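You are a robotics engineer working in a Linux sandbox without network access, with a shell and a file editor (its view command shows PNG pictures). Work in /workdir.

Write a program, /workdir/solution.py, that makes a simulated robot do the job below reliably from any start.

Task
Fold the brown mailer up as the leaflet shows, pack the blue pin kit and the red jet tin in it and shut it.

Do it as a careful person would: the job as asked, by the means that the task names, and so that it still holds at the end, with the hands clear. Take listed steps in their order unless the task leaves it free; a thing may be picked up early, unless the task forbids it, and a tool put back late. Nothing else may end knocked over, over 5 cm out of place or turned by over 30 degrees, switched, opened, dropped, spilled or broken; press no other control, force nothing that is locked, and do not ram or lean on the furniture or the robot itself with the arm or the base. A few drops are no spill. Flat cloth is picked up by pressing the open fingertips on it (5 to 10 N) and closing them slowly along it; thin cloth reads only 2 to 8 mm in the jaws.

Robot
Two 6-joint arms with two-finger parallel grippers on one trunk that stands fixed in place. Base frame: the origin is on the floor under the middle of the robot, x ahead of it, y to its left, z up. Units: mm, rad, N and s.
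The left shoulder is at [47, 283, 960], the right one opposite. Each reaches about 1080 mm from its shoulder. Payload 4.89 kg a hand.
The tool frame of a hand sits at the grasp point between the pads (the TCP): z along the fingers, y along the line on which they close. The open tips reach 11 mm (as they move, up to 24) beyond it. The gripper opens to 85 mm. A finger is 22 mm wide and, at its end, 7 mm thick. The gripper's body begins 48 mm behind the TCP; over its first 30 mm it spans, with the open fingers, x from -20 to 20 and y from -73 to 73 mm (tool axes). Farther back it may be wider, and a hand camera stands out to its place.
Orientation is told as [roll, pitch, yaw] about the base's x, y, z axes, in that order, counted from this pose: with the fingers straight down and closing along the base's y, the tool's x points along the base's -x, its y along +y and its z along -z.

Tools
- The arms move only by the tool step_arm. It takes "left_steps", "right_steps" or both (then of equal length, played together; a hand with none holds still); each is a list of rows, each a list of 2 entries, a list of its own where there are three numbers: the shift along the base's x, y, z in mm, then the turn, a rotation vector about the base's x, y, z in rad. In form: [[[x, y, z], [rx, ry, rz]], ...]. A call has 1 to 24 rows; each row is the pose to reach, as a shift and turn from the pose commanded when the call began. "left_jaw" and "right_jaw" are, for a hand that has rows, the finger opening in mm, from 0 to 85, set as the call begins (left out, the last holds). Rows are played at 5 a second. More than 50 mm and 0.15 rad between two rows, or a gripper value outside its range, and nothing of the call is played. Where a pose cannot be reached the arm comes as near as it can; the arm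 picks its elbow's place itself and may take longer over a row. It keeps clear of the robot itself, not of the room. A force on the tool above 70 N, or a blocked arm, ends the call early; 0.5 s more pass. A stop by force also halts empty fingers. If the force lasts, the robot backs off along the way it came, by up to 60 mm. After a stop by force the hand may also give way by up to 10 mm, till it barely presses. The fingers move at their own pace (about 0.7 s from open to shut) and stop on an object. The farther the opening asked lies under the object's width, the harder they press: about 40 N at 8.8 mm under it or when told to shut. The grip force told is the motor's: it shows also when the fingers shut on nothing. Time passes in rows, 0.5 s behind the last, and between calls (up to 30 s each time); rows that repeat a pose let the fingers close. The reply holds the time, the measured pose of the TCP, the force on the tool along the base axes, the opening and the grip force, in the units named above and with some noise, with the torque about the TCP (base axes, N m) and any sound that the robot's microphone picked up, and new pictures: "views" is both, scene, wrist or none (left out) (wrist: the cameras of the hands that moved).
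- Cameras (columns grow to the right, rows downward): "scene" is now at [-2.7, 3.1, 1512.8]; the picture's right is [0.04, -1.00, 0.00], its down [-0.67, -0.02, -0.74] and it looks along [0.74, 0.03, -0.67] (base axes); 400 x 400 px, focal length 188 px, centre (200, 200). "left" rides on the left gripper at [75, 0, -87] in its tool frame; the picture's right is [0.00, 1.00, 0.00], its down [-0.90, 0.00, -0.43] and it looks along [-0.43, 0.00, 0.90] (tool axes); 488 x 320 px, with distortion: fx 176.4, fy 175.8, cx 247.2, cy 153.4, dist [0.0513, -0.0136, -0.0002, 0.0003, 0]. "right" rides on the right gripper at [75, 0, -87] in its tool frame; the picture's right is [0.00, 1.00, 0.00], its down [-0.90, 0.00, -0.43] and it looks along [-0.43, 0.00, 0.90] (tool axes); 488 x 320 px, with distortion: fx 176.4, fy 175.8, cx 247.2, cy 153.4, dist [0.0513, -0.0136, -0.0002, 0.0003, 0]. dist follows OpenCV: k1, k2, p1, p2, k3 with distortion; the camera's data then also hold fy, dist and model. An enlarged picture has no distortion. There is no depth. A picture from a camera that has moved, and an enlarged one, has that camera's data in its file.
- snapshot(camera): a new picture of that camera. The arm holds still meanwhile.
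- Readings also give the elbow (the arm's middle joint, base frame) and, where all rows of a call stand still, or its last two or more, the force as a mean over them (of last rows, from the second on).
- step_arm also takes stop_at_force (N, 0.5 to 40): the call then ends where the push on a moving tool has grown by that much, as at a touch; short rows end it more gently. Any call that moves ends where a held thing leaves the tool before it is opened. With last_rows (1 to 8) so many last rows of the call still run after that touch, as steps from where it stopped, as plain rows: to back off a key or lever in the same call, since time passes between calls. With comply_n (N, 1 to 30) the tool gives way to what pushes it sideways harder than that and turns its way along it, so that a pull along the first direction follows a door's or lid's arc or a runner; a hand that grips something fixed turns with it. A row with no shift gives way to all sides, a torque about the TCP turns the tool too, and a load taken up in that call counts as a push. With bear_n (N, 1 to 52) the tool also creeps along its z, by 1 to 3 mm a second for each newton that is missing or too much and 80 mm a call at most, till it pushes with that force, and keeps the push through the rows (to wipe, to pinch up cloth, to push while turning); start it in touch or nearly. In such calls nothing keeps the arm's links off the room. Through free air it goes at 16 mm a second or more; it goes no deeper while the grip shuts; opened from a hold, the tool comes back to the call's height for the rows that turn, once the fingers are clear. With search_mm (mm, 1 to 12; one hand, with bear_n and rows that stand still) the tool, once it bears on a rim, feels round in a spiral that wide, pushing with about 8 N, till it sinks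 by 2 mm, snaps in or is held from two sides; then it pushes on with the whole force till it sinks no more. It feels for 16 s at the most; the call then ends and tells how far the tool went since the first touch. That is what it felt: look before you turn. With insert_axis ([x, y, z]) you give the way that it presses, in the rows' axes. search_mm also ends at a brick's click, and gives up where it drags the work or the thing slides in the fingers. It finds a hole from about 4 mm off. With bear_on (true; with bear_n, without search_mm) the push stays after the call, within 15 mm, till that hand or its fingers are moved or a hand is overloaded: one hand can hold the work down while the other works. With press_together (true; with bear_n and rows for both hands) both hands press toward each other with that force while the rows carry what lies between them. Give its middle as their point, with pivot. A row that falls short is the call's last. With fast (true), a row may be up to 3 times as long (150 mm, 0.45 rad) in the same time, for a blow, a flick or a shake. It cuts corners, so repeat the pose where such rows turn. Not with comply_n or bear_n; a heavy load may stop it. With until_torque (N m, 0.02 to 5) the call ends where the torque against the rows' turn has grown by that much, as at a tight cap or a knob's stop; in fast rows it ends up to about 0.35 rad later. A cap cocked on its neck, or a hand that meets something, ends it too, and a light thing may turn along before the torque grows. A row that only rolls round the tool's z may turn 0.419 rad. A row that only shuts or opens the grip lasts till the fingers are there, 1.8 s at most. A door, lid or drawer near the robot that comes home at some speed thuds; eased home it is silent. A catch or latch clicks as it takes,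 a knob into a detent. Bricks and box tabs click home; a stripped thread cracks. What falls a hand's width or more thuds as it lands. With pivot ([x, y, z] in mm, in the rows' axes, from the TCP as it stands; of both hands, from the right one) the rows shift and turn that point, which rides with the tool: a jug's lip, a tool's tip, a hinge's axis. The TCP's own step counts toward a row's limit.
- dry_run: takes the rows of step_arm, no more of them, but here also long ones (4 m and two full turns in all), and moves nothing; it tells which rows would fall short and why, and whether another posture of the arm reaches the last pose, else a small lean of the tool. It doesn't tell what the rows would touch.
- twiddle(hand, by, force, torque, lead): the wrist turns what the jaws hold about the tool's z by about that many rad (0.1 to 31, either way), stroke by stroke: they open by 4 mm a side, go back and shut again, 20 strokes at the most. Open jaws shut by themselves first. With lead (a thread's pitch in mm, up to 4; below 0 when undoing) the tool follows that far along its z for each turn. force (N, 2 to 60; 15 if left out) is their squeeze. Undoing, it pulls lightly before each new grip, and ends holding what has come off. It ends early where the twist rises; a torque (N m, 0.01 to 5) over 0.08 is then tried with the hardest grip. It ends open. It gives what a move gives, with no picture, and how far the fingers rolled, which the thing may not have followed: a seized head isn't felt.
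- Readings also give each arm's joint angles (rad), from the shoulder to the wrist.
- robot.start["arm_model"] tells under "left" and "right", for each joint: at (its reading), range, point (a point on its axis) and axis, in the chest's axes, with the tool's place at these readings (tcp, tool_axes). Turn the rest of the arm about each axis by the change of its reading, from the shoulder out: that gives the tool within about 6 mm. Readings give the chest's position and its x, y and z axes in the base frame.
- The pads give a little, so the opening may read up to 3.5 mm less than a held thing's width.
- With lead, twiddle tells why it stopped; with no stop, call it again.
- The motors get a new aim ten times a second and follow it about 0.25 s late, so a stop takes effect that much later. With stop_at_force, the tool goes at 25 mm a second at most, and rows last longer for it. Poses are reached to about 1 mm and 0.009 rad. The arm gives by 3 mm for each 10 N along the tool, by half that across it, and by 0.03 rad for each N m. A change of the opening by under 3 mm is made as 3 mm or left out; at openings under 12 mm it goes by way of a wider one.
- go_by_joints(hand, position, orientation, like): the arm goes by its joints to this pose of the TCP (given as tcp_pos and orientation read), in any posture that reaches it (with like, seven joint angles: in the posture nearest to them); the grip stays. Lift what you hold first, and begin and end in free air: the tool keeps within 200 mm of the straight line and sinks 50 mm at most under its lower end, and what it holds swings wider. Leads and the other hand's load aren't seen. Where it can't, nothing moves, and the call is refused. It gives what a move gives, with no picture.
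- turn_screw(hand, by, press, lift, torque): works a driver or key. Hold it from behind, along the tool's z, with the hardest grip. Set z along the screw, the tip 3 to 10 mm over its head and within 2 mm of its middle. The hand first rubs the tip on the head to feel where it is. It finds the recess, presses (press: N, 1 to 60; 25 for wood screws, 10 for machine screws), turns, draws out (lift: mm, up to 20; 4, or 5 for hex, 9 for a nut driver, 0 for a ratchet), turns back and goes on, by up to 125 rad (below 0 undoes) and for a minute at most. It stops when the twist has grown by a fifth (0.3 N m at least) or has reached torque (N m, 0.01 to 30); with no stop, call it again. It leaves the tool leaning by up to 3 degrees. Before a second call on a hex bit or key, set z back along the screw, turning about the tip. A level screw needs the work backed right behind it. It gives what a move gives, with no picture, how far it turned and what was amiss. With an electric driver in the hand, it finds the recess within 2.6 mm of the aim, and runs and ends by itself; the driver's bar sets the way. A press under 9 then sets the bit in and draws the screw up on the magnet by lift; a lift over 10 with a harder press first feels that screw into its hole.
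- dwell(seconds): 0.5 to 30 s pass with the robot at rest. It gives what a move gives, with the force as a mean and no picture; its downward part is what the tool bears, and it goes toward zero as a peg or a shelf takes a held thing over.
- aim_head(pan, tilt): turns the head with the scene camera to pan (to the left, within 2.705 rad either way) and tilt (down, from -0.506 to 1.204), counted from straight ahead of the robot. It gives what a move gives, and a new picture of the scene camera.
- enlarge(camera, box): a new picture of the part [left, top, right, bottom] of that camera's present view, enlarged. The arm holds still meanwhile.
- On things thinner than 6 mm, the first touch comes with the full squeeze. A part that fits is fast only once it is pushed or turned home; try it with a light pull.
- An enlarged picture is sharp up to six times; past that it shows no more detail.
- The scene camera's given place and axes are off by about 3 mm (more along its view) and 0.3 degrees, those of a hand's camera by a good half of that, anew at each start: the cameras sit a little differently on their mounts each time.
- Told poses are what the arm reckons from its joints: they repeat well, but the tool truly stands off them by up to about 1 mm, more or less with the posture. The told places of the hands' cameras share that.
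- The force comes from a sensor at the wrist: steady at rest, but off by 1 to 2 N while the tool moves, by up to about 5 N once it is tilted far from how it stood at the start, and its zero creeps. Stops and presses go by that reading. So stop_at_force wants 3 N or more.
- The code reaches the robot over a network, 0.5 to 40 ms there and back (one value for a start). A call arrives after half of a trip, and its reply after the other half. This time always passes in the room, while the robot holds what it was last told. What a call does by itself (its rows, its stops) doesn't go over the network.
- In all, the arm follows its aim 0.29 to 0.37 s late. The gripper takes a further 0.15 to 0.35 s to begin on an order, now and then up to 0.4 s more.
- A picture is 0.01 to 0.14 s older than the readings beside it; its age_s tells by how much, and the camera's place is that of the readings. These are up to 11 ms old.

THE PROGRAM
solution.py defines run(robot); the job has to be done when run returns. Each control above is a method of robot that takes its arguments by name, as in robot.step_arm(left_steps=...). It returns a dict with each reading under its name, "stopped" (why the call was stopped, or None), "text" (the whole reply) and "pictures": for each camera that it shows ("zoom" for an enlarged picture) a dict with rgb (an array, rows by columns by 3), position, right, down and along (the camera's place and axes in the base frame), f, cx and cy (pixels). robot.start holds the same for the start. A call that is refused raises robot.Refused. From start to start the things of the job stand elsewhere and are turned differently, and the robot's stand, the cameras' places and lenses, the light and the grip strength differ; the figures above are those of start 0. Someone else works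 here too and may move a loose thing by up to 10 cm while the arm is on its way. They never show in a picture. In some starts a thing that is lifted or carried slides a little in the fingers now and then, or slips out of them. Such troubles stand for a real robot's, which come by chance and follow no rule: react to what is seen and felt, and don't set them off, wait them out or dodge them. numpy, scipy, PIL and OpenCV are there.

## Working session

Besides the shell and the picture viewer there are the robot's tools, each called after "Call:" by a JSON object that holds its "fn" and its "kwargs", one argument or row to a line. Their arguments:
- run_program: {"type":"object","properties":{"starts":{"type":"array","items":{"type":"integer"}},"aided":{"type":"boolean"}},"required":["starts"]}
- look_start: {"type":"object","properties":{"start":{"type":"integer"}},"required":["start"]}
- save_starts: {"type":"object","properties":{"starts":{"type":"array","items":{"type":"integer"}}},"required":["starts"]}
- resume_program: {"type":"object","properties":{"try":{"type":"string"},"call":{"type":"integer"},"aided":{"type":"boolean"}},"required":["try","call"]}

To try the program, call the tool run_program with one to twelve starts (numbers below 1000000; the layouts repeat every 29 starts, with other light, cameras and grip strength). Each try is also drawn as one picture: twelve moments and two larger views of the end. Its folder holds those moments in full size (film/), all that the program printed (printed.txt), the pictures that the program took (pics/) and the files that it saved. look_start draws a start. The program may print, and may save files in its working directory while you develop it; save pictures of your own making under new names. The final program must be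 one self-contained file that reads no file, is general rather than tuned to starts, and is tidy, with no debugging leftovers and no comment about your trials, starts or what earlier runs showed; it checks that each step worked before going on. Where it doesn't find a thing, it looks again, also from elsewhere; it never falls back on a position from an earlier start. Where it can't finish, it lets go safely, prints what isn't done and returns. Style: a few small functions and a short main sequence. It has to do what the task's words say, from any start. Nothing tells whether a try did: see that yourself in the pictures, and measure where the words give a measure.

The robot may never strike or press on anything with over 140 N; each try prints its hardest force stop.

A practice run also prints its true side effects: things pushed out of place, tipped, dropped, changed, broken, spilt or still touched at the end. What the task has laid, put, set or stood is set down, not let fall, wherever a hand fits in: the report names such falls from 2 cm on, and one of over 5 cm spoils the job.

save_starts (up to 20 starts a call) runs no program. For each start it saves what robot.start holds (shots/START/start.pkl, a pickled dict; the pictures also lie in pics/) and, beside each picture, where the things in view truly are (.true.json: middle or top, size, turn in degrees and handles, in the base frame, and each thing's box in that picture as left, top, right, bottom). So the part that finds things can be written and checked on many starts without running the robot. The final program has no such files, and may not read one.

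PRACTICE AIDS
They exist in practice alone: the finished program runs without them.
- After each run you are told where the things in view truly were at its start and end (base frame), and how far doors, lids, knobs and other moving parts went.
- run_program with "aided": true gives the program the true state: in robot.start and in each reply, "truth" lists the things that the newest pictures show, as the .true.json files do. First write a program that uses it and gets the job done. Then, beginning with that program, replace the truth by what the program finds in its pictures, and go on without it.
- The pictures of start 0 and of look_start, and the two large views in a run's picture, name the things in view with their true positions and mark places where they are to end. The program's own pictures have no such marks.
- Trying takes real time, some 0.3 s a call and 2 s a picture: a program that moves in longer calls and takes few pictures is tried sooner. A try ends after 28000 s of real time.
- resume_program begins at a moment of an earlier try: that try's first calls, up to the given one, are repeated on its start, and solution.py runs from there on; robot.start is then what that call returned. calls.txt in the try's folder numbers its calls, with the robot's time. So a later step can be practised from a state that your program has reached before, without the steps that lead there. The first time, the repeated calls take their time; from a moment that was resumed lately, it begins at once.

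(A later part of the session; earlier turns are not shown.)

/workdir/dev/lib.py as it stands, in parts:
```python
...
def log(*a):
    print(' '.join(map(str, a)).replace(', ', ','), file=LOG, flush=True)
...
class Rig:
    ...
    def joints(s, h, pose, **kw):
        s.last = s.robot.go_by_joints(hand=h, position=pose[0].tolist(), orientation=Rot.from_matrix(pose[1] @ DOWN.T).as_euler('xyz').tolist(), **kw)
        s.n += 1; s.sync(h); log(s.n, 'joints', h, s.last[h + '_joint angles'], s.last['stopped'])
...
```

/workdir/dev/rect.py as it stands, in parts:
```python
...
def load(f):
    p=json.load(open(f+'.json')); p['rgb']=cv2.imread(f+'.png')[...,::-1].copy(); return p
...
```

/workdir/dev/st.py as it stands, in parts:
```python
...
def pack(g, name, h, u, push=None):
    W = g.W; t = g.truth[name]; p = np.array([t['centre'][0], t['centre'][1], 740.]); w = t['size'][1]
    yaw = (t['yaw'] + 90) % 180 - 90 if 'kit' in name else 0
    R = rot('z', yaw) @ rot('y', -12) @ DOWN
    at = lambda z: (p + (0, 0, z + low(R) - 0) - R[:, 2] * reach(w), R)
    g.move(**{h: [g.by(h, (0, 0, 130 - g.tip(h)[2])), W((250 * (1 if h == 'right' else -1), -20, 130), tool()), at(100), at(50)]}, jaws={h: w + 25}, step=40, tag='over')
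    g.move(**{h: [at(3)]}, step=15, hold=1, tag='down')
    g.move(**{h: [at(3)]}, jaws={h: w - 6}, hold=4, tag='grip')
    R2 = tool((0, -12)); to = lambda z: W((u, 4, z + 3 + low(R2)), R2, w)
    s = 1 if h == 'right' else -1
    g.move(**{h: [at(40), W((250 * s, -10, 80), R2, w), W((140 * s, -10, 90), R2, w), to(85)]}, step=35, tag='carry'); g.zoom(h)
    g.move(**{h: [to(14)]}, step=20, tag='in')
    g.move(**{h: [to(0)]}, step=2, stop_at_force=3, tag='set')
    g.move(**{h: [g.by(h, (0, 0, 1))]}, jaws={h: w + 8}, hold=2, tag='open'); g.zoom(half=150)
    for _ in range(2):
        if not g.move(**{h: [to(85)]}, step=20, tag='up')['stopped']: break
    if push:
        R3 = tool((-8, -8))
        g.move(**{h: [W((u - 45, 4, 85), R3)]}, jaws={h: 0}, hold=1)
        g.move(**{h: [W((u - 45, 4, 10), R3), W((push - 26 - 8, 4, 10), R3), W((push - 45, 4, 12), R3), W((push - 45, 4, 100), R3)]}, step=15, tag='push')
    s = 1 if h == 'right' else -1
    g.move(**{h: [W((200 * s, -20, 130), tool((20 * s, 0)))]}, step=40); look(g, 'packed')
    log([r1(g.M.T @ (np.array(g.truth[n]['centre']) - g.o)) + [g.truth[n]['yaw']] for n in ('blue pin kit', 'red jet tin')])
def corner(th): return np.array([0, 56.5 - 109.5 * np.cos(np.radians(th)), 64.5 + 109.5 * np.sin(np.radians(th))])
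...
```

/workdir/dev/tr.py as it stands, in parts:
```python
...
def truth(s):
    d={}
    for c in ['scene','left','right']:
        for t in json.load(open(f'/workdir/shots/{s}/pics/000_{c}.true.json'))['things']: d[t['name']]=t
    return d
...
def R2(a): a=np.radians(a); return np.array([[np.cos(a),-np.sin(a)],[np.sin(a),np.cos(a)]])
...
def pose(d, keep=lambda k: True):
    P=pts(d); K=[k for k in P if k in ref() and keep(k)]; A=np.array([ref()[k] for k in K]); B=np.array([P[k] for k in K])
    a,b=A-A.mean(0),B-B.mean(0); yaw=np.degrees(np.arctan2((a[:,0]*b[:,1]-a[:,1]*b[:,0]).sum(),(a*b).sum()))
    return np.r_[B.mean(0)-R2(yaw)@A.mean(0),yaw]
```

```bash
cd /workdir/dev; cat > p0.py <<'P'
"""Fold the brown mailer, pack the pin kit and the jet tin into it, and shut it.

Lengths are in mm and angles in degrees. The mailer's own frame has its origin on the table under
the middle of the base panel, u to the right, v toward the lid and z up. A side s is 1 (right) or -1.
"""
from itertools import product

import cv2
import numpy as np
from scipy.ndimage import map_coordinates
from scipy.spatial.transform import Rotation

U, V, Z = np.eye(3)
DOWN = np.diag([-1.0, 1.0, -1.0])
HAND = {1: 'right', -1: 'left'}
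TABLE = 740.0

# The blank, as panel: (parent, hinge line, outline). A hinge (a, 0) is the line u = a, (0, b) is v = b.
PANELS = {name: (parent, hinge, [(s * u, v) for s in HAND for u, v in half]) for name, parent, hinge, half in (
    ('base', None, None, [(98.2, -56.5), (98.2, 56.5)]),
    ('front', 'base', (0, -56.5), [(95, -56.5), (95, -118.3)]),
    ('back', 'base', (0, 56.5), [(95, 56.5), (95, 119.5)]),
    ('lid', 'back', (0, 119.5), [(87, 119.5), (87, 229)]),
    ('flap', 'lid', (0, 229), [(82, 229), (82, 268), (77, 280.5), (64, 285.5)]))}
EAR = [(95, 58.5), (143, 59), (146.5, 63), (146.5, 100.5), (122, 115), (95, 116.5)]
for side, (name, parent, hinge, outline) in product(HAND, (
        ('front ear', 'front', 95, [(u, -v) for u, v in EAR]),
        ('back ear', 'back', 95, EAR),
        ('wing', 'lid', 87, [(87, 122), (107, 128.5), (127, 146.5), (141, 168), (141, 203), (87, 222.5)]),
        ('outer', 'base', 98.2, [(98.2, -58), (161.4, -58), (161.4, 58), (98.2, 58)]),
        ('top', ('outer',), 161.4, [(161.4, -55), (168, -54), (168, 54), (161.4, 55)]),
        ('inner', ('top',), 168, [(168, -53.5), (228, -50.5), (228, 50.5), (168, 53.5)]))):
    PANELS[name, side] = ((*parent, side) if isinstance(parent, tuple) else parent, (side * hinge, 0),
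                          [(side * u, v) for u, v in outline])
CAMERA_ERROR = {(camera, i): size * (3.0 if i < 3 else 0.3)
                for camera, size in (('scene', 1), ('left', 0.5), ('right', 0.5)) for i in range(6)}


class Stuck(Exception):
    """A step could not be done."""


def rot(axis, angle):
    return cv2.Rodrigues(np.asarray(axis, float) / np.linalg.norm(axis) * np.radians(angle))[0]


def ramp(x, xs, ys):
    return float(np.interp(x, xs, ys))

P
cat > p1.py <<'P'

# ---------------------------------------------------------------- seeing
# A model is a dict of the mailer's place (x, y, yaw), its fold angles, the table's front edge,
# and six small corrections to the mount of each camera.

def corners(model):
    """The corners of both faces of each panel, in the base frame."""
    place = {None: (rot(Z, model['yaw']), np.array([model['x'], model['y'], TABLE + 1.5]))}
    found = []
    for name, (parent, hinge, outline) in PANELS.items():
        R, t = place[parent]
        if model.get(name):
            h = np.array([*hinge, 0.0])
            fold = rot((h[1], -h[0], 0), model[name])
            R, t = R @ fold, R @ (h - fold @ h) + t
        place[name] = R, t
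        found.append(np.array([(u, v, z) for z in (-1.5, 1.5) for u, v in outline]) @ R.T + t)
    return found


class View:
    """A picture without distortion, its colours told relative to the table's green."""

    def __init__(self, camera, picture, model):
        self.camera, self.f, self.rgb = camera, picture['f'], picture['rgb']
        self.centre = np.array([picture['cx'], picture['cy']]) - 0.5
        self.position = np.array(picture['position'], float)
        self.axes = np.column_stack([picture[k] for k in ('right', 'down', 'along')])
        if 'dist' in picture:
            old, new = (np.array([[self.f, 0, self.centre[0]], [0, f, self.centre[1]], [0, 0, 1]])
                        for f in (picture['fy'], self.f))
            self.rgb = cv2.undistort(self.rgb, old, np.array(picture['dist'], float), None, new)
        level = np.log(cv2.GaussianBlur(self.rgb.astype('f4'), (0, 0), 0.7) + 4)
        red, yellow = level[..., 0] - level[..., 1], level[..., 1] - level[..., 2]
        rows, columns = np.indices(red.shape)
        x, y, _ = self.ground(model, np.dstack([columns, rows])).T.swapaxes(1, 2)
        near = (abs(x - 850) < 450) & (abs(y) < 750)
        green = near & (red < -0.05) & (yellow > 0.06)
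        if green.sum() < 200:
            green = np.ones_like(near)
        self.red, self.yellow = red - np.median(red[green]), yellow - np.median(yellow[green])
        self.table = near & (self.red < 0.16) & (abs(self.yellow) < 0.16)
        floor = (x < model.get('edge', 0)) & (abs(x) < 1e4)
        self.card = (self.red > 0.24) & (self.yellow > np.maximum(0, 0.4 * self.red - 0.2)) & ~floor
        self.evidence = self.card.astype('f4') - self.table
        self.over_table = near & ~floor

    def mount(self, model):
        error = np.array([model.get((self.camera, i), 0.0) for i in range(6)])
        return self.position + self.axes @ error[:3], self.axes @ cv2.Rodrigues(np.radians(error[3:]))[0]

    def project(self, model, points):
        position, axes = self.mount(model)
        q = (points - position) @ axes
        return self.f * q[..., :2] / np.maximum(q[..., 2:], 10) + self.centre

    def ground(self, model, pixels, height=0.0):
        """Where the rays through these pixels come down to this height over the table."""
        position, axes = self.mount(model)
        rays = (pixels - self.centre) / self.f @ axes[:, :2].T + axes[:, 2]
        return position + rays * (TABLE + height - position[2]) / np.minimum(rays[..., 2:], -1e-6)

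    def silhouette(self, model, panels):
        """The mailer's mask, and the panels' contour edges as pairs of corner numbers."""
        mask, edges, first = np.zeros(self.red.shape, 'u1'), [], 0
        for points in panels:
            pixels = self.project(model, points)
            hull = cv2.convexHull(pixels.astype('f4'), returnPoints=False).ravel()
            cv2.fillConvexPoly(mask, np.round(pixels[hull] * 8).astype('i4'), 1, shift=3)
            edges += zip(first + hull, first + np.roll(hull, -1))
            first += len(points)
        return mask, np.array(edges)


def sample(image, pixels, order=0):
    return map_coordinates(image, [pixels[..., 1], pixels[..., 0]], order=order)


def search(views, model, shift, turn):
    """The place within this shift and turn at which most of the mailer falls on card."""
    points = np.vstack([c + 0.85 * (p[:len(p) // 2] - c) for p in corners({**model, 'x': 0, 'y': 0, 'yaw': 0})
                        for c in [p.mean(0)]])
    best = model
    for shift, step, turn, angle in ((shift, 14, turn, 6), (15, 3, 6, 1.5)):
        grid = np.array([(best['x'] + x, best['y'] + y, 0) for x, y in product(np.arange(-shift, shift + 1, step), repeat=2)])
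        options = []
        for yaw in best['yaw'] + np.arange(-turn, turn + 1, angle):
            placed = grid[:, None] + points @ rot(Z, yaw).T
            score = sum(sample(v.evidence, v.project(model, placed)).mean(1) for v in views)
            options.append((score.max(), *grid[score.argmax(), :2], yaw))
        best = {**model, **dict(zip(('x', 'y', 'yaw'), max(options)[1:]))}
    return best


def contour_errors(view, model, span):
    """Points on the model's contour (two corners and a share), their normals, and how far
    along these, within span mm, the picture passes from card to table."""
    panels = corners(model)
    mask, edges = view.silhouette(model, panels)
    points = np.vstack(panels)
    pixels = view.project(model, points)
    along = pixels[edges[:, 1]] - pixels[edges[:, 0]]
    length = np.linalg.norm(along, axis=1)
    count = np.minimum(length // 4, 100).astype(int)
    which = np.repeat(np.arange(len(edges)), count)
    share = np.concatenate([(np.arange(n) + 0.5) / n for n in count])[:, None]
    normal = along[which, ::-1] * (1, -1) / length[which, None]
    at = pixels[edges[which, 0]] + share * along[which]
    reach = int(3 + span * view.f / np.linalg.norm(points[0] - view.position))
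    steps = np.arange(-reach - 4, reach + 5)
    line = at[:, None] + steps[:, None] * normal[:, None]
    card, table = (sample(m.astype('u1'), line) for m in (view.card, view.table & view.over_table))
    border = (card[:, :-8] & card[:, 2:-6] & table[:, 6:-2] & table[:, 8:]) * (reach + 1 - abs(steps[4:-4]))
    middle = steps[4:-4][border.argmax(1)].astype(float)
    for _ in range(2):
        window = at[:, None] + (middle[:, None] + np.arange(-2.75, 3, 0.5))[..., None] * normal[:, None]
        middle += 6 * np.clip(sample(view.red, window, 1) / 0.32 - 0.125, 0, 1).mean(1) - 3
    open_sided = sample(mask, at + 3 * normal) == 0
    keep = open_sided & border.any(1)
    return edges[which[keep]], share[keep], normal[keep], middle[keep]


def refine(views, model, free):
    """Fit the model's contours to the pictures. free maps each value to fit to its uncertainty."""
    start, model, keys = model, dict(model), list(free)
    sigma = np.array([free[k] for k in keys], float)
    for span in (12, 10, 7, 5, 3, 2, 1.5, 1.5):
        trials = [model] + [{**model, k: model.get(k, 0) + 0.05} for k in keys]
        points = [np.vstack(corners(t)) for t in trials]
        A, b = [np.diag(1 / sigma)], [np.array([start.get(k, 0) - model.get(k, 0) for k in keys]) / sigma]
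        fitting = []
        for view in views:
            ends, share, normal, error = contour_errors(view, model, span)
            pixels = np.array([view.project(t, p) for t, p in zip(trials, points)])
            moved = (pixels[1:] - pixels[0]) / 0.05
            slope = (((1 - share) * moved[:, ends[:, 0]] + share * moved[:, ends[:, 1]]) * normal).sum(2).T
            weight = 0.7 / (1 + (error / (0.6 * span)) ** 2)
            A.append(slope * weight[:, None])
            b.append(error * weight)
            fitting.append(int((abs(error) < 1.2).sum()))
        change = np.linalg.lstsq(np.vstack(A), np.concatenate(b), rcond=None)[0]
        model.update({k: model.get(k, 0) + d for k, d in zip(keys, change)})
    return model, fitting


def table_edge(view, model):
    """The x of the table's front edge: where, seen from the head, green begins."""
    x, y = np.meshgrid(np.arange(350.0, 1000), np.arange(-400.0, 400, 8))
    green = sample(view.table.astype('f4'), view.project(model, np.dstack([x, y, 0 * x + TABLE])), 1)
    return float(x[0, np.argmax(green.mean(0) > 0.3)])

P
cat > v1.py <<'P'
from tr import *
import time, sys
exec(open('p0.py').read()+open('p1.py').read())
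np.set_printoptions(precision=2,suppress=True,linewidth=200)
E=[];C=[]
for s in range(29):
    t0=time.time(); st=start(s); x=pose(truth(s))
    m=dict(x=750,y=0,yaw=0)
    m['edge']=table_edge(View('scene',st['pictures']['scene'],m),m)
    vs=[View(c,p,m) for c,p in st['pictures'].items()]
    m=search(vs[:1],m,250,180); c=np.array([m['x'],m['y'],m['yaw']]); t1=time.time()
    m2,fit=refine(vs,m,{'x':20,'y':20,'yaw':10,**CAMERA_ERROR})
    w=lambda e:np.r_[e[:2],(e[2]+180)%360-180]
    e=w(np.array([m2['x'],m2['y'],m2['yaw']])-x); E.append(e)
    m3,_=refine(vs,{**m,'x':x[0],'y':x[1],'yaw':x[2]},{k:3*v for k,v in CAMERA_ERROR.items()}); C.append([m3[k] for k in CAMERA_ERROR])
    print(s,m['edge'],w(c-x),e,fit,'%.1f %.1f'%(t1-t0,time.time()-t1))
print(np.mean(E,0),np.std(E,0)); print(np.median(C,0)); print(1.48*np.median(abs(C-np.median(C,0)),0))
P
python3 v1.py
```

```text
0 626.0 [-0.07  2.98 -1.71] [-1.69 -1.1   0.11] [35, 99, 90] 0.4 0.2
1 530.0 [-0.22 -2.98 -0.83] [-1.55 -0.33 -0.09] [32, 95, 114] 0.4 0.2
2 528.0 [ 1.64 -6.08 -0.21] [-1.92 -0.85  0.08] [41, 89, 105] 0.4 0.2
3 562.0 [-16.54   5.17  -0.79] [-3.43  2.81 -0.07] [24, 90, 114] 0.4 0.2
4 582.0 [ 9.04  2.4  -0.53] [-0.99 -0.27 -0.12] [34, 75, 86] 0.4 0.2
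5 534.0 [11.77 -4.05  1.23] [-0.55  1.76 -0.21] [31, 98, 125] 0.4 0.2
6 566.0 [-12.03   1.93   0.96] [-2.99 -2.67  0.14] [28, 86, 17] 0.4 0.2
7 531.0 [ 2.7  -0.43 -0.08] [-2.87  0.59 -0.12] [29, 106, 111] 0.4 0.2
8 524.0 [-7.79 -2.91  0.66] [-0.76  1.55 -0.27] [44, 96, 85] 0.4 0.2
9 526.0 [ 2.01 -1.84  0.75] [-2.75 -0.93 -0.27] [42, 107, 108] 0.4 0.2
10 534.0 [ 8.32 -4.1   0.31] [-1.26 -1.28  0.14] [26, 104, 110] 0.4 0.2
11 526.0 [-3.71  5.36 -0.16] [-1.73  1.11 -0.06] [26, 115, 98] 0.4 0.2
12 530.0 [ 2.76 -3.01  0.54] [-3.5   2.08 -0.03] [33, 122, 132] 0.4 0.2
13 581.0 [4.19 5.07 0.3 ] [-0.48  2.75 -0.18] [33, 63, 75] 0.4 0.2
14 529.0 [ 0.3  -3.8   0.69] [-0.36  0.25  0.12] [37, 98, 114] 0.4 0.2
15 536.0 [10.85  3.01  1.06] [-1.93  0.83 -0.14] [33, 123, 109] 0.4 0.2
16 536.0 [ 6.56 -1.39 -0.86] [-1.43  0.86 -0.05] [38, 109, 114] 0.4 0.2
17 530.0 [ 1.47  1.78 -0.6 ] [-1.33  0.39 -0.03] [43, 79, 90] 0.4 0.2
18 583.0 [6.11 1.66 1.28] [-2.44 -1.24 -0.04] [36, 66, 96] 0.4 0.2
19 570.0 [-6.71 -2.93 -1.54] [-2.02  1.   -0.12] [22, 87, 86] 0.4 0.2
20 529.0 [-1.36 -0.38 -0.06] [-2.17 -2.22 -0.03] [30, 116, 109] 0.4 0.2
21 574.0 [-2.74  5.42  0.31] [-1.05  0.01 -0.02] [36, 115, 125] 0.4 0.2
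22 515.0 [-6.29 -6.06  1.16] [-2.92 -0.87 -0.44] [29, 92, 102] 0.4 0.2
23 578.0 [3.09 0.9  0.55] [-3.5  -1.24 -0.11] [23, 101, 112] 0.4 0.2
24 530.0 [4.   6.21 2.12] [-2.29 -1.04  0.21] [45, 116, 37] 0.4 0.2
25 571.0 [-6.2   3.01 -1.47] [-2.06 -0.99  0.08] [37, 80, 93] 0.4 0.2
26 538.0 [ 12.85 -10.1    1.32] [-1.62  1.57 -0.13] [31, 88, 79] 0.4 0.2
27 577.0 [-2.56  5.7  -1.09] [-0.85  0.22 -0.09] [28, 72, 87] 0.4 0.2
28 525.0 [4.23 1.98 0.34] [-3.02  0.2   0.05] [24, 100, 107] 0.4 0.2
[-1.91  0.1  -0.06] [0.92 1.37 0.14]
[ 0.02 -1.41  5.26 -0.1  -0.   -0.01 -2.71  0.4   3.92  0.04  0.03 -0.04  2.15  0.43  3.66  0.03 -0.   -0.01]
[0.9  1.22 1.66 0.16 0.16 0.1  1.21 0.82 2.29 0.09 0.15 0.11 1.07 0.87 1.82 0.09 0.08 0.12]
```

```bash
cd /workdir/dev; cat > v2.py <<'P'
from tr import *
exec(open('p0.py').read()+open('p1.py').read())
np.set_printoptions(precision=2,suppress=True,linewidth=200)
acc={c:[] for c in ('scene','left','right')}
for s in range(29):
    st=start(s); x=pose(truth(s)); m=dict(x=x[0],y=x[1],yaw=x[2])
    m['edge']=table_edge(View('scene',st['pictures']['scene'],m),m)+22
    for c,p in st['pictures'].items():
        v=View(c,p,m); ends,share,normal,err=contour_errors(v,m,7); px=v.project(m,np.vstack(corners(m)))
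        at=(1-share)*px[ends[:,0]]+share*px[ends[:,1]]
        P=v.ground(m,at,1.5); Q=v.ground(m,at+normal*err[:,None],1.5); N=v.ground(m,at+normal*.1,1.5)-P; N/=np.linalg.norm(N,axis=1)[:,None]
        facing=((v.position-P)*N).sum(1)/(v.position[2]-741)
        L=(P[:,:2]-x[:2])@R2(x[2])
        acc[c].append(np.c_[L,((Q-P)*N).sum(1),err,facing,normal])
for c,a in acc.items():
    a=np.vstack(a); print(c,len(a),'median px',np.median(a[:,3]))
    for lo,hi in ((-3,-.6),(-.6,-.2),(-.2,.2),(.2,.6),(.6,3)):
        k=(a[:,4]>lo)&(a[:,4]<hi); print('  facing',lo,hi,k.sum(),np.median(a[k,2:4],0))
    for n,d in (('right',(1,0)),('left',(-1,0)),('down',(0,1)),('up',(0,-1))):
        k=a[:,5:7]@d>.8; print('  ',n,k.sum(),np.median(a[k,2:4],0))
a=np.vstack(acc['left']+acc['right']); key=np.c_[np.round(abs(a[:,0])/14)*14,np.round(a[:,1]/14)*14]
print([(int(k[0]),int(k[1]),round(float(np.median(a[(key==k).all(1),2])),1)) for k in np.unique(key,axis=0) if (key==k).all(1).sum()>25])
P
python3 v2.py
```

```text
scene 941 median px 0.4804098606109619
  facing -3 -0.6 472 [4.55 0.55]
  facing -0.6 -0.2 31 [4.93 0.89]
  facing -0.2 0.2 57 [3.66 0.65]
  facing 0.2 0.6 63 [2.63 0.49]
  facing 0.6 3 318 [2.47 0.38]
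   right 105 [3.55 0.63]
   left 102 [2.35 0.33]
   down 272 [2.55 0.39]
   up 318 [4.94 0.55]
left 2938 median px 0.6687768697738647
  facing -3 -0.6 1202 [2.46 0.75]
  facing -0.6 -0.2 295 [1.64 0.72]
  facing -0.2 0.2 377 [1.69 0.81]
  facing 0.2 0.6 658 [1.32 0.61]
  facing 0.6 3 406 [1.09 0.41]
   right 476 [2.47 1.  ]
   left 309 [1.72 0.73]
   down 718 [2.41 0.69]
   up 808 [1.   0.43]
right 2895 median px 0.5037755966186523
  facing -3 -0.6 1240 [1.58 0.46]
  facing -0.6 -0.2 143 [1.59 0.69]
  facing -0.2 0.2 246 [1.61 0.7 ]
  facing 0.2 0.6 750 [1.36 0.57]
  facing 0.6 3 516 [1.03 0.36]
   right 354 [1.4  0.52]
   left 439 [1.73 0.68]
   down 767 [1.46 0.4 ]
   up 837 [1.21 0.48]
[(0, -126, -6.8), (0, -112, -7.2), (14, -126, 0.7), (14, -112, 0.4), (14, 280, 2.2), (14, 294, 3.9), (28, -126, 2.3), (28, -112, 1.8), (28, 280, 2.4), (28, 294, 3.7), (42, -126, 2.3), (42, -112, 1.6), (42, 280, 2.7), (42, 294, 4.2), (56, -126, 2.0), (56, -112, 1.5), (56, 280, 2.3), (56, 294, 4.1), (70, -126, 2.1), (70, -112, 1.6), (70, 280, 1.7), (84, -126, 1.9), (84, -112, 1.6), (84, 224, 7.2), (84, 238, 2.4), (84, 252, 1.0), (84, 266, 1.6), (84, 280, 0.8), (98, -112, 1.5), (98, 224, 2.5), (112, -112, 1.3), (112, 112, 2.2), (112, 126, 1.1), (112, 140, 0.8), (112, 210, 2.2), (126, -112, 1.1), (126, 112, 1.8), (126, 140, 0.4), (126, 154, -0.2), (126, 210, 2.1), (140, -112, 1.6), (140, -98, 1.5), (140, -84, 1.7), (140, -70, 1.8), (140, 70, 2.0), (140, 98, 1.9), (140, 112, 2.2), (140, 154, 0.9), (140, 168, 0.4), (140, 182, 0.8), (140, 196, 0.7), (140, 210, 1.7), (154, -98, 0.6), (154, -84, 0.8), (154, -70, 1.4), (154, -56, 0.4), (154, 56, 1.3), (154, 70, 1.4), (154, 84, 1.8), (154, 98, 1.5), (168, -56, 0.6), (168, 56, 2.0), (182, -56, 0.7), (182, 56, 1.3), (196, -56, 0.6), (196, 56, 1.3),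 (210, -56, 0.6), (210, 56, 1.3), (224, -56, -0.1), (224, -42, 2.3), (224, -28, 4.6), (224, -14, 2.2), (224, 0, 2.0), (224, 14, 2.4), (224, 28, 4.6), (224, 42, 2.3), (224, 56, 1.1)]
```

```bash
cd /workdir/dev; cat > v3.py <<'P'
from tr import *
exec(open('p0.py').read()+open('p1.py').read())
np.set_printoptions(precision=2,suppress=True,linewidth=200)
acc={c:[] for c in ('scene','left','right')}; T=np.arange(-4,4.1,.5)
for s in range(29):
    st=start(s); x=pose(truth(s)); m=dict(x=x[0],y=x[1],yaw=x[2])
    m['edge']=table_edge(View('scene',st['pictures']['scene'],m),m)+22
    for c,p in st['pictures'].items():
        v=View(c,p,m); ends,share,normal,err=contour_errors(v,m,7); px=v.project(m,np.vstack(corners(m)))
        at=(1-share)*px[ends[:,0]]+share*px[ends[:,1]]
        if len(at)<20: continue
        line=at[:,None]+(T)[:,None]*normal[:,None]
        pr=np.stack([sample(v.rgb[...,k].astype('f4'),line,1) for k in range(3)]+[sample(v.red,line,1)],-1)
        pr[...,:3]/=np.median(pr[:,-1,1])
        acc[c].append(np.median(pr,0))
print(T)
for c,a in acc.items(): print(c); print(np.mean(a,0).T)
P
python3 v3.py; python3 - <<'P'
import cv2,numpy as np
a=cv2.imread('/workdir/shots/2/pics/000_left.png'); b=cv2.imread('/workdir/runs/005_start2/pics/004_zoom.png')
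f=lambda im:np.clip(128+400*np.log((im[...,2]+4.)/(im[...,1]+4.)),0,255).astype('u1')[...,None].repeat(3,2)
cv2.imwrite('/workdir/pics/a.png',cv2.resize(np.vstack([np.hstack([a,f(a)]),np.hstack([b,f(b)])]),None,fx=1.5,fy=1.5,interpolation=cv2.INTER_NEAREST))
P
```

```text
[-4.  -3.5 -3.  -2.5 -2.  -1.5 -1.  -0.5  0.   0.5  1.   1.5  2.   2.5  3.   3.5  4. ]
scene
[[1.43 1.44 1.44 1.43 1.42 1.41 1.36 1.28 1.14 1.02 0.93 0.88 0.85 0.83 0.83 0.83 0.82]
 [1.15 1.15 1.15 1.16 1.16 1.16 1.15 1.12 1.06 1.01 0.99 0.98 0.99 0.99 1.   1.   1.  ]
 [0.82 0.82 0.82 0.83 0.84 0.85 0.85 0.83 0.8  0.76 0.75 0.75 0.76 0.78 0.78 0.79 0.79]
 [0.41 0.41 0.4  0.4  0.39 0.37 0.34 0.31 0.26 0.2  0.15 0.1  0.06 0.03 0.02 0.01 0.  ]]
left
[[1.41 1.41 1.4  1.39 1.37 1.34 1.3  1.22 1.12 1.02 0.94 0.89 0.86 0.84 0.83 0.83 0.83]
 [1.14 1.14 1.14 1.14 1.14 1.13 1.11 1.08 1.04 1.01 0.99 0.98 0.98 0.99 0.99 1.   1.  ]
 [0.82 0.82 0.82 0.83 0.83 0.83 0.82 0.8  0.78 0.76 0.75 0.75 0.76 0.77 0.78 0.79 0.79]
 [0.4  0.39 0.39 0.39 0.38 0.36 0.34 0.31 0.27 0.22 0.17 0.12 0.08 0.05 0.03 0.02 0.01]]
right
[[1.41 1.4  1.39 1.38 1.36 1.33 1.28 1.2  1.1  1.01 0.93 0.89 0.86 0.84 0.84 0.83 0.83]
 [1.14 1.14 1.14 1.13 1.13 1.11 1.1  1.06 1.03 0.99 0.98 0.98 0.98 0.98 0.99 0.99 1.  ]
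 [0.82 0.82 0.82 0.82 0.82 0.82 0.81 0.79 0.77 0.75 0.74 0.75 0.76 0.77 0.77 0.78 0.79]
 [0.39 0.39 0.39 0.38 0.37 0.36 0.33 0.3  0.26 0.22 0.17 0.12 0.08 0.05 0.03 0.02 0.01]]
```

View /workdir/pics/a.png

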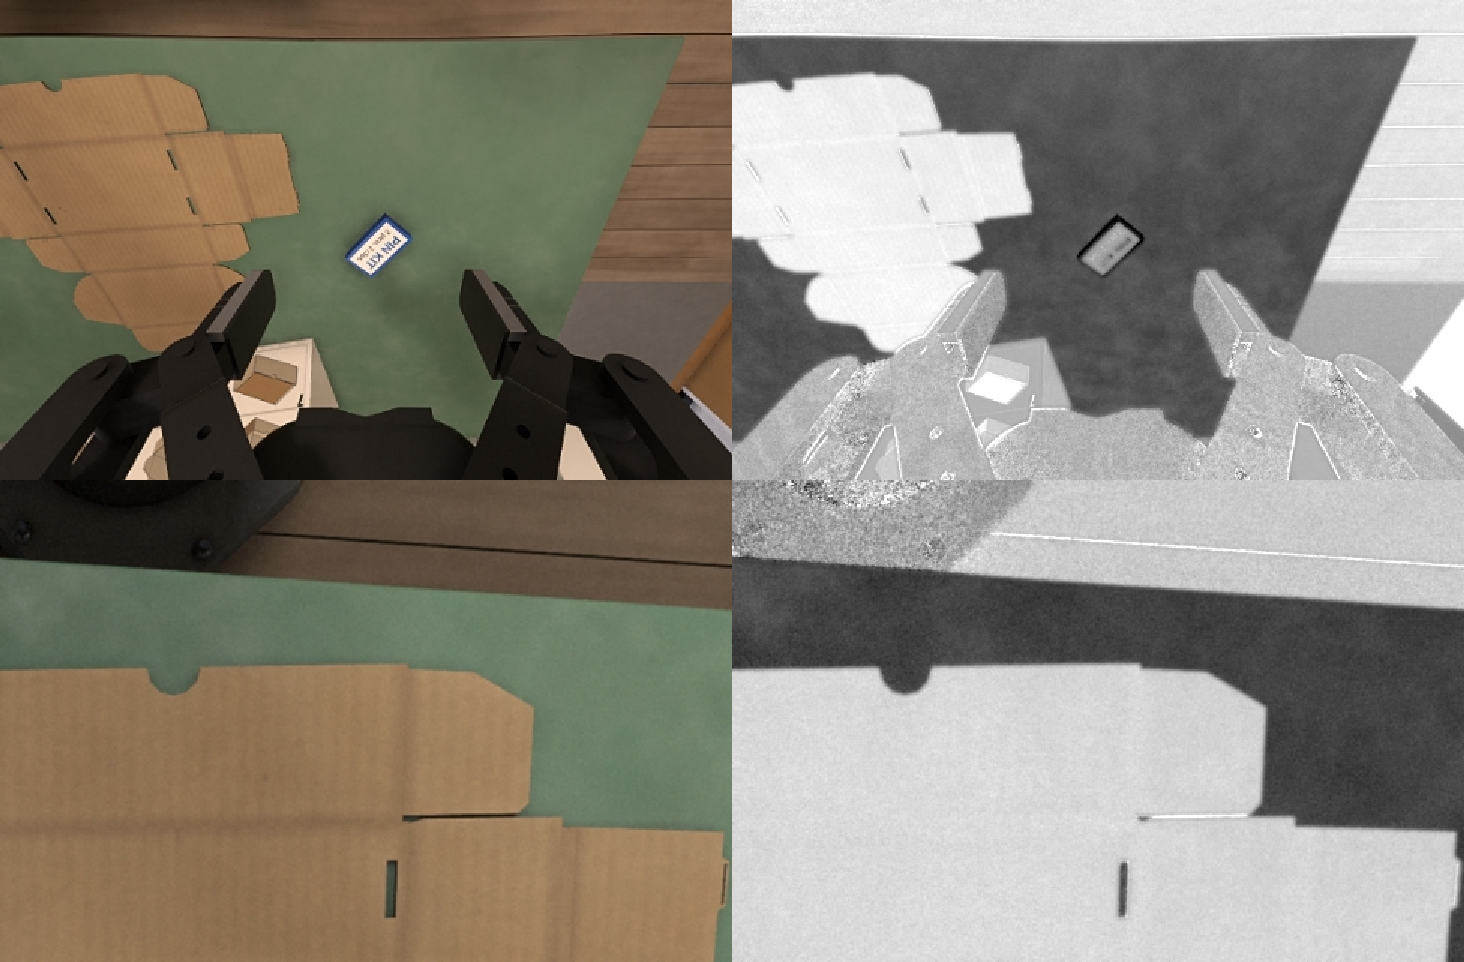

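```bash
cd /workdir/dev; sed -i 's|np.clip(sample(view.red, window, 1) / 0.32 - 0.125, 0, 1)|np.clip((sample(view.red, window, 1) - 0.15) / 0.22, 0, 1)|' p1.py; python3 v1.py | tail -3; cat > v4.py <<'P'
from tr import *
exec(open('p0.py').read()+open('p1.py').read())
ims=[];L={}
for s in range(29):
    st=start(s); d=truth(s); x=pose(d); m=dict(x=x[0],y=x[1],yaw=x[2])
    v=View('scene',st['pictures']['scene'],m); e=table_edge(v,m); e=v.position[0]+(e-v.position[0])*(1+27.7/(v.position[2]-740))
    X,Y=np.meshgrid(np.arange(e+640,e-110,-4),np.arange(660,-660,-4),indexing='ij')
    px=v.project(m,np.dstack([X,Y,0*X+741.])).astype('f4'); im=cv2.remap(v.rgb,px[...,0],px[...,1],cv2.INTER_CUBIC)
    for k in (0,400,500): cv2.line(im,(0,(640-k)//4),(330,(640-k)//4),(255,255,255) if k==0 else (255,0,0),1)
    cv2.line(im,(165,0),(165,200),(255,255,255),1); cv2.putText(im,'%d e%d'%(s,e),(3,14),0,.5,(255,255,0),1); ims.append(im[:187,:330])
    L[s]=dict(edge=e,pose=x,kit=d['blue pin kit']['centre'][:2]+[d['blue pin kit']['yaw']],tin=d['red jet tin']['centre'][:2])
pickle.dump(L,open('layouts.pkl','wb'))
ims.append(ims[0]*0)
cv2.imwrite('/workdir/pics/a.png',np.vstack([np.hstack(ims[i:i+5]) for i in range(0,30,5)])[...,::-1])
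P
python3 v4.py
```

```text
[ 0.4   0.28 -0.04] [0.98 1.15 0.13]
[ 0.07  0.25 -0.54  0.04 -0.02  0.03 -0.58 -0.89  0.46 -0.01  0.01 -0.06 -0.35 -0.94 -0.21 -0.07  0.02  0.01]
[0.95 1.35 1.05 0.17 0.18 0.08 1.38 0.48 2.05 0.1  0.15 0.1  1.04 0.67 1.15 0.12 0.11 0.09]
```

View /workdir/pics/a.png

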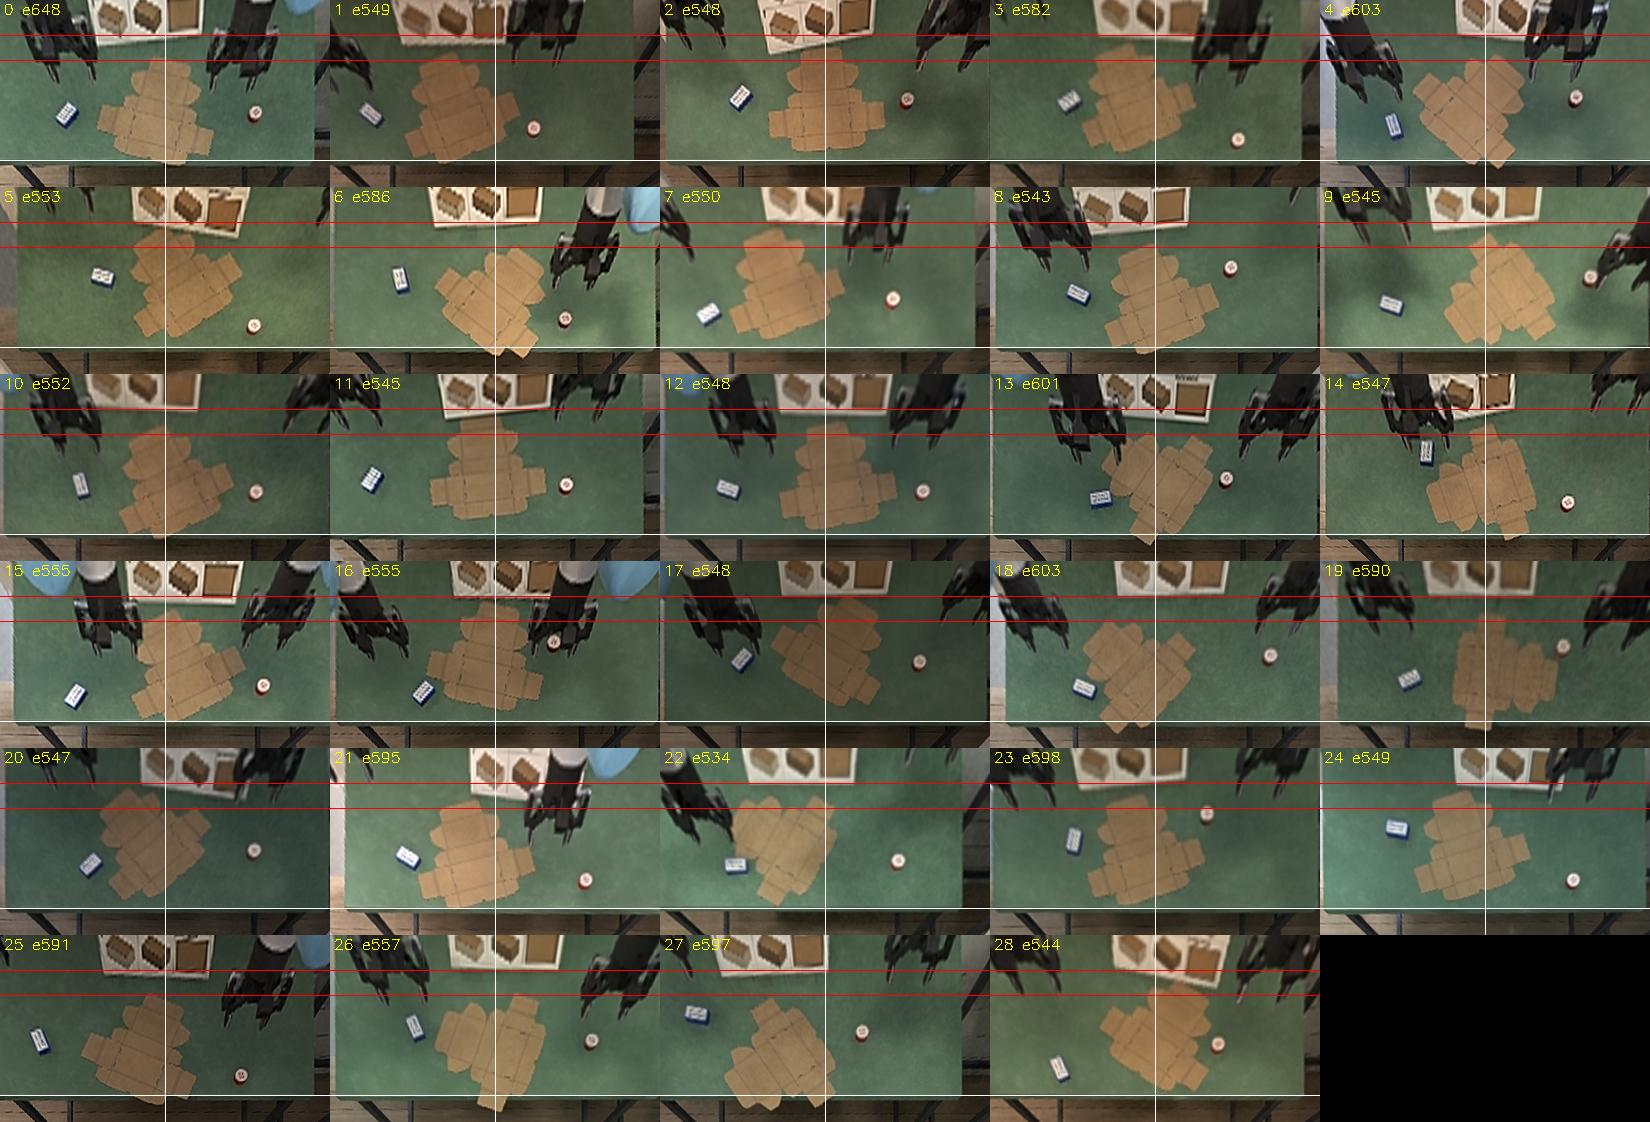

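```bash
cd /workdir; cat runs/*/log.txt | grep -o -E "(stopped|heard|sound)[^F]*" | sed 's/[0-9.]\+/N/g' | cut -c1-170 | sort | uniq -c | sort -rn | head -20; python3 -c "
import pickle
a=pickle.load(open('shots/0/start.pkl','rb'))['arm_model']
for h in a: print(h,a[h]['range'],a[h]['at'],a[h]['point'][0],a[h]['point'][1])"; head -c 600 runs/028_start2/printed.txt; grep -h -E "pinch|press|shear|back t" runs/025_start2/log.txt | cut -c1-150; tail -5 runs/028_start2/calls.txt | cut -c1-200
```

```text
     20 stopped in row N (left hand): 
      9 stopped in row N (right hand): 
      3 stopped in row N (right hand): the held thing left the tool; the commanded pose is now the measured one
      2 stopped in row N (left hand): the held thing left the tool; the commanded pose is now the measured one
      2 heard: click,click
      1 stopped in row N (right hand): the force on the tool changed by as much as was asked; the commanded pose now lies on the row's line, as far along as the tool got
      1 stopped in row N (left hand): the force on the tool passed its limit at N N (the readings are from after the stop); the commanded pose is now the measured one
      1 stopped in row N (left hand): the force on the tool changed by as much as was asked; the commanded pose now lies on the row's line, as far along as the tool got
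left [[-2.96706, 2.96706], [-1.65806, 1.95477], [0.0, 0.0], [0.03491, 2.86234], [-1.15192, 4.76475], [-2.96706, 2.96706], [-3.05433, 3.05433]] [0.09285, 0.22969, 0.0, 1.60692, 1.83644, 1.5708, 0.0925] [60.0, 420.0, 0.0] [47.2, 282.6, 0.0]
right [[-2.96706, 2.96706], [-1.65806, 1.95477], [0.0, 0.0], [0.03491, 2.86234], [-1.15192, 4.76475], [-2.96706, 2.96706], [-3.05433, 3.05433]] [0.2056, 0.26389, 0.0, 1.58755, 1.85075, 1.56975, 0.20647] [60.0, -420.0, 0.0] [31.8, -284.9, 0.0]
5 press t255 lF[-0.6,0.5,0.5] r[89.6,0.2,67.0] w0 F[0.1,-0.2,2.4] 
7 press t256 lF[-0.4,0.7,0.3] r[89.4,0.2,66.6] w0 F[0.6,-1.4,8.7]  heard: click,click
9 press t258 lF[0.5,1.4,0.2] r[89.4,0.1,66.3] w0 F[-0.3,-2.7,13.7] 
30 back t286 l[-189.3,-0.1,140.0] w0 F[0.1,-0.8,2.0] rF[1.1,-0.1,-0.2] 
52 shear t317 l[-88.4,-0.1,12.7] w22 F[-1.7,0.5,0.8] rF[2.8,-0.8,0.4] 
54 back t320 l[-91.9,-0.0,13.5] w18 F[2.6,-1.1,5.4] rF[-1.7,1.3,-0.2] 
56 pinch t322 l[-95.0,0.1,12.7] w9 F[-0.6,0.1,4.8] rF[2.1,-0.3,0.4]  heard: click,click
66 press t331 l[-89.7,0.4,66.4] w0 F[-0.0,0.6,0.5] rF[0.0,-0.4,0.2] 
68 press t332 l[-89.5,0.2,65.8] w0 F[-0.5,-0.8,5.6] rF[0.3,0.1,-0.4] 
70 press t333 l[-89.7,0.4,64.9] w0 F[-0.2,-2.3,12.2] rF[0.1,0.6,-0.4] 
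298 484.9 s dwell
299 486.3 s step_arm
300 486.3 s enlarge
301 506.8 s dwell
302 506.8 s enlarge
```

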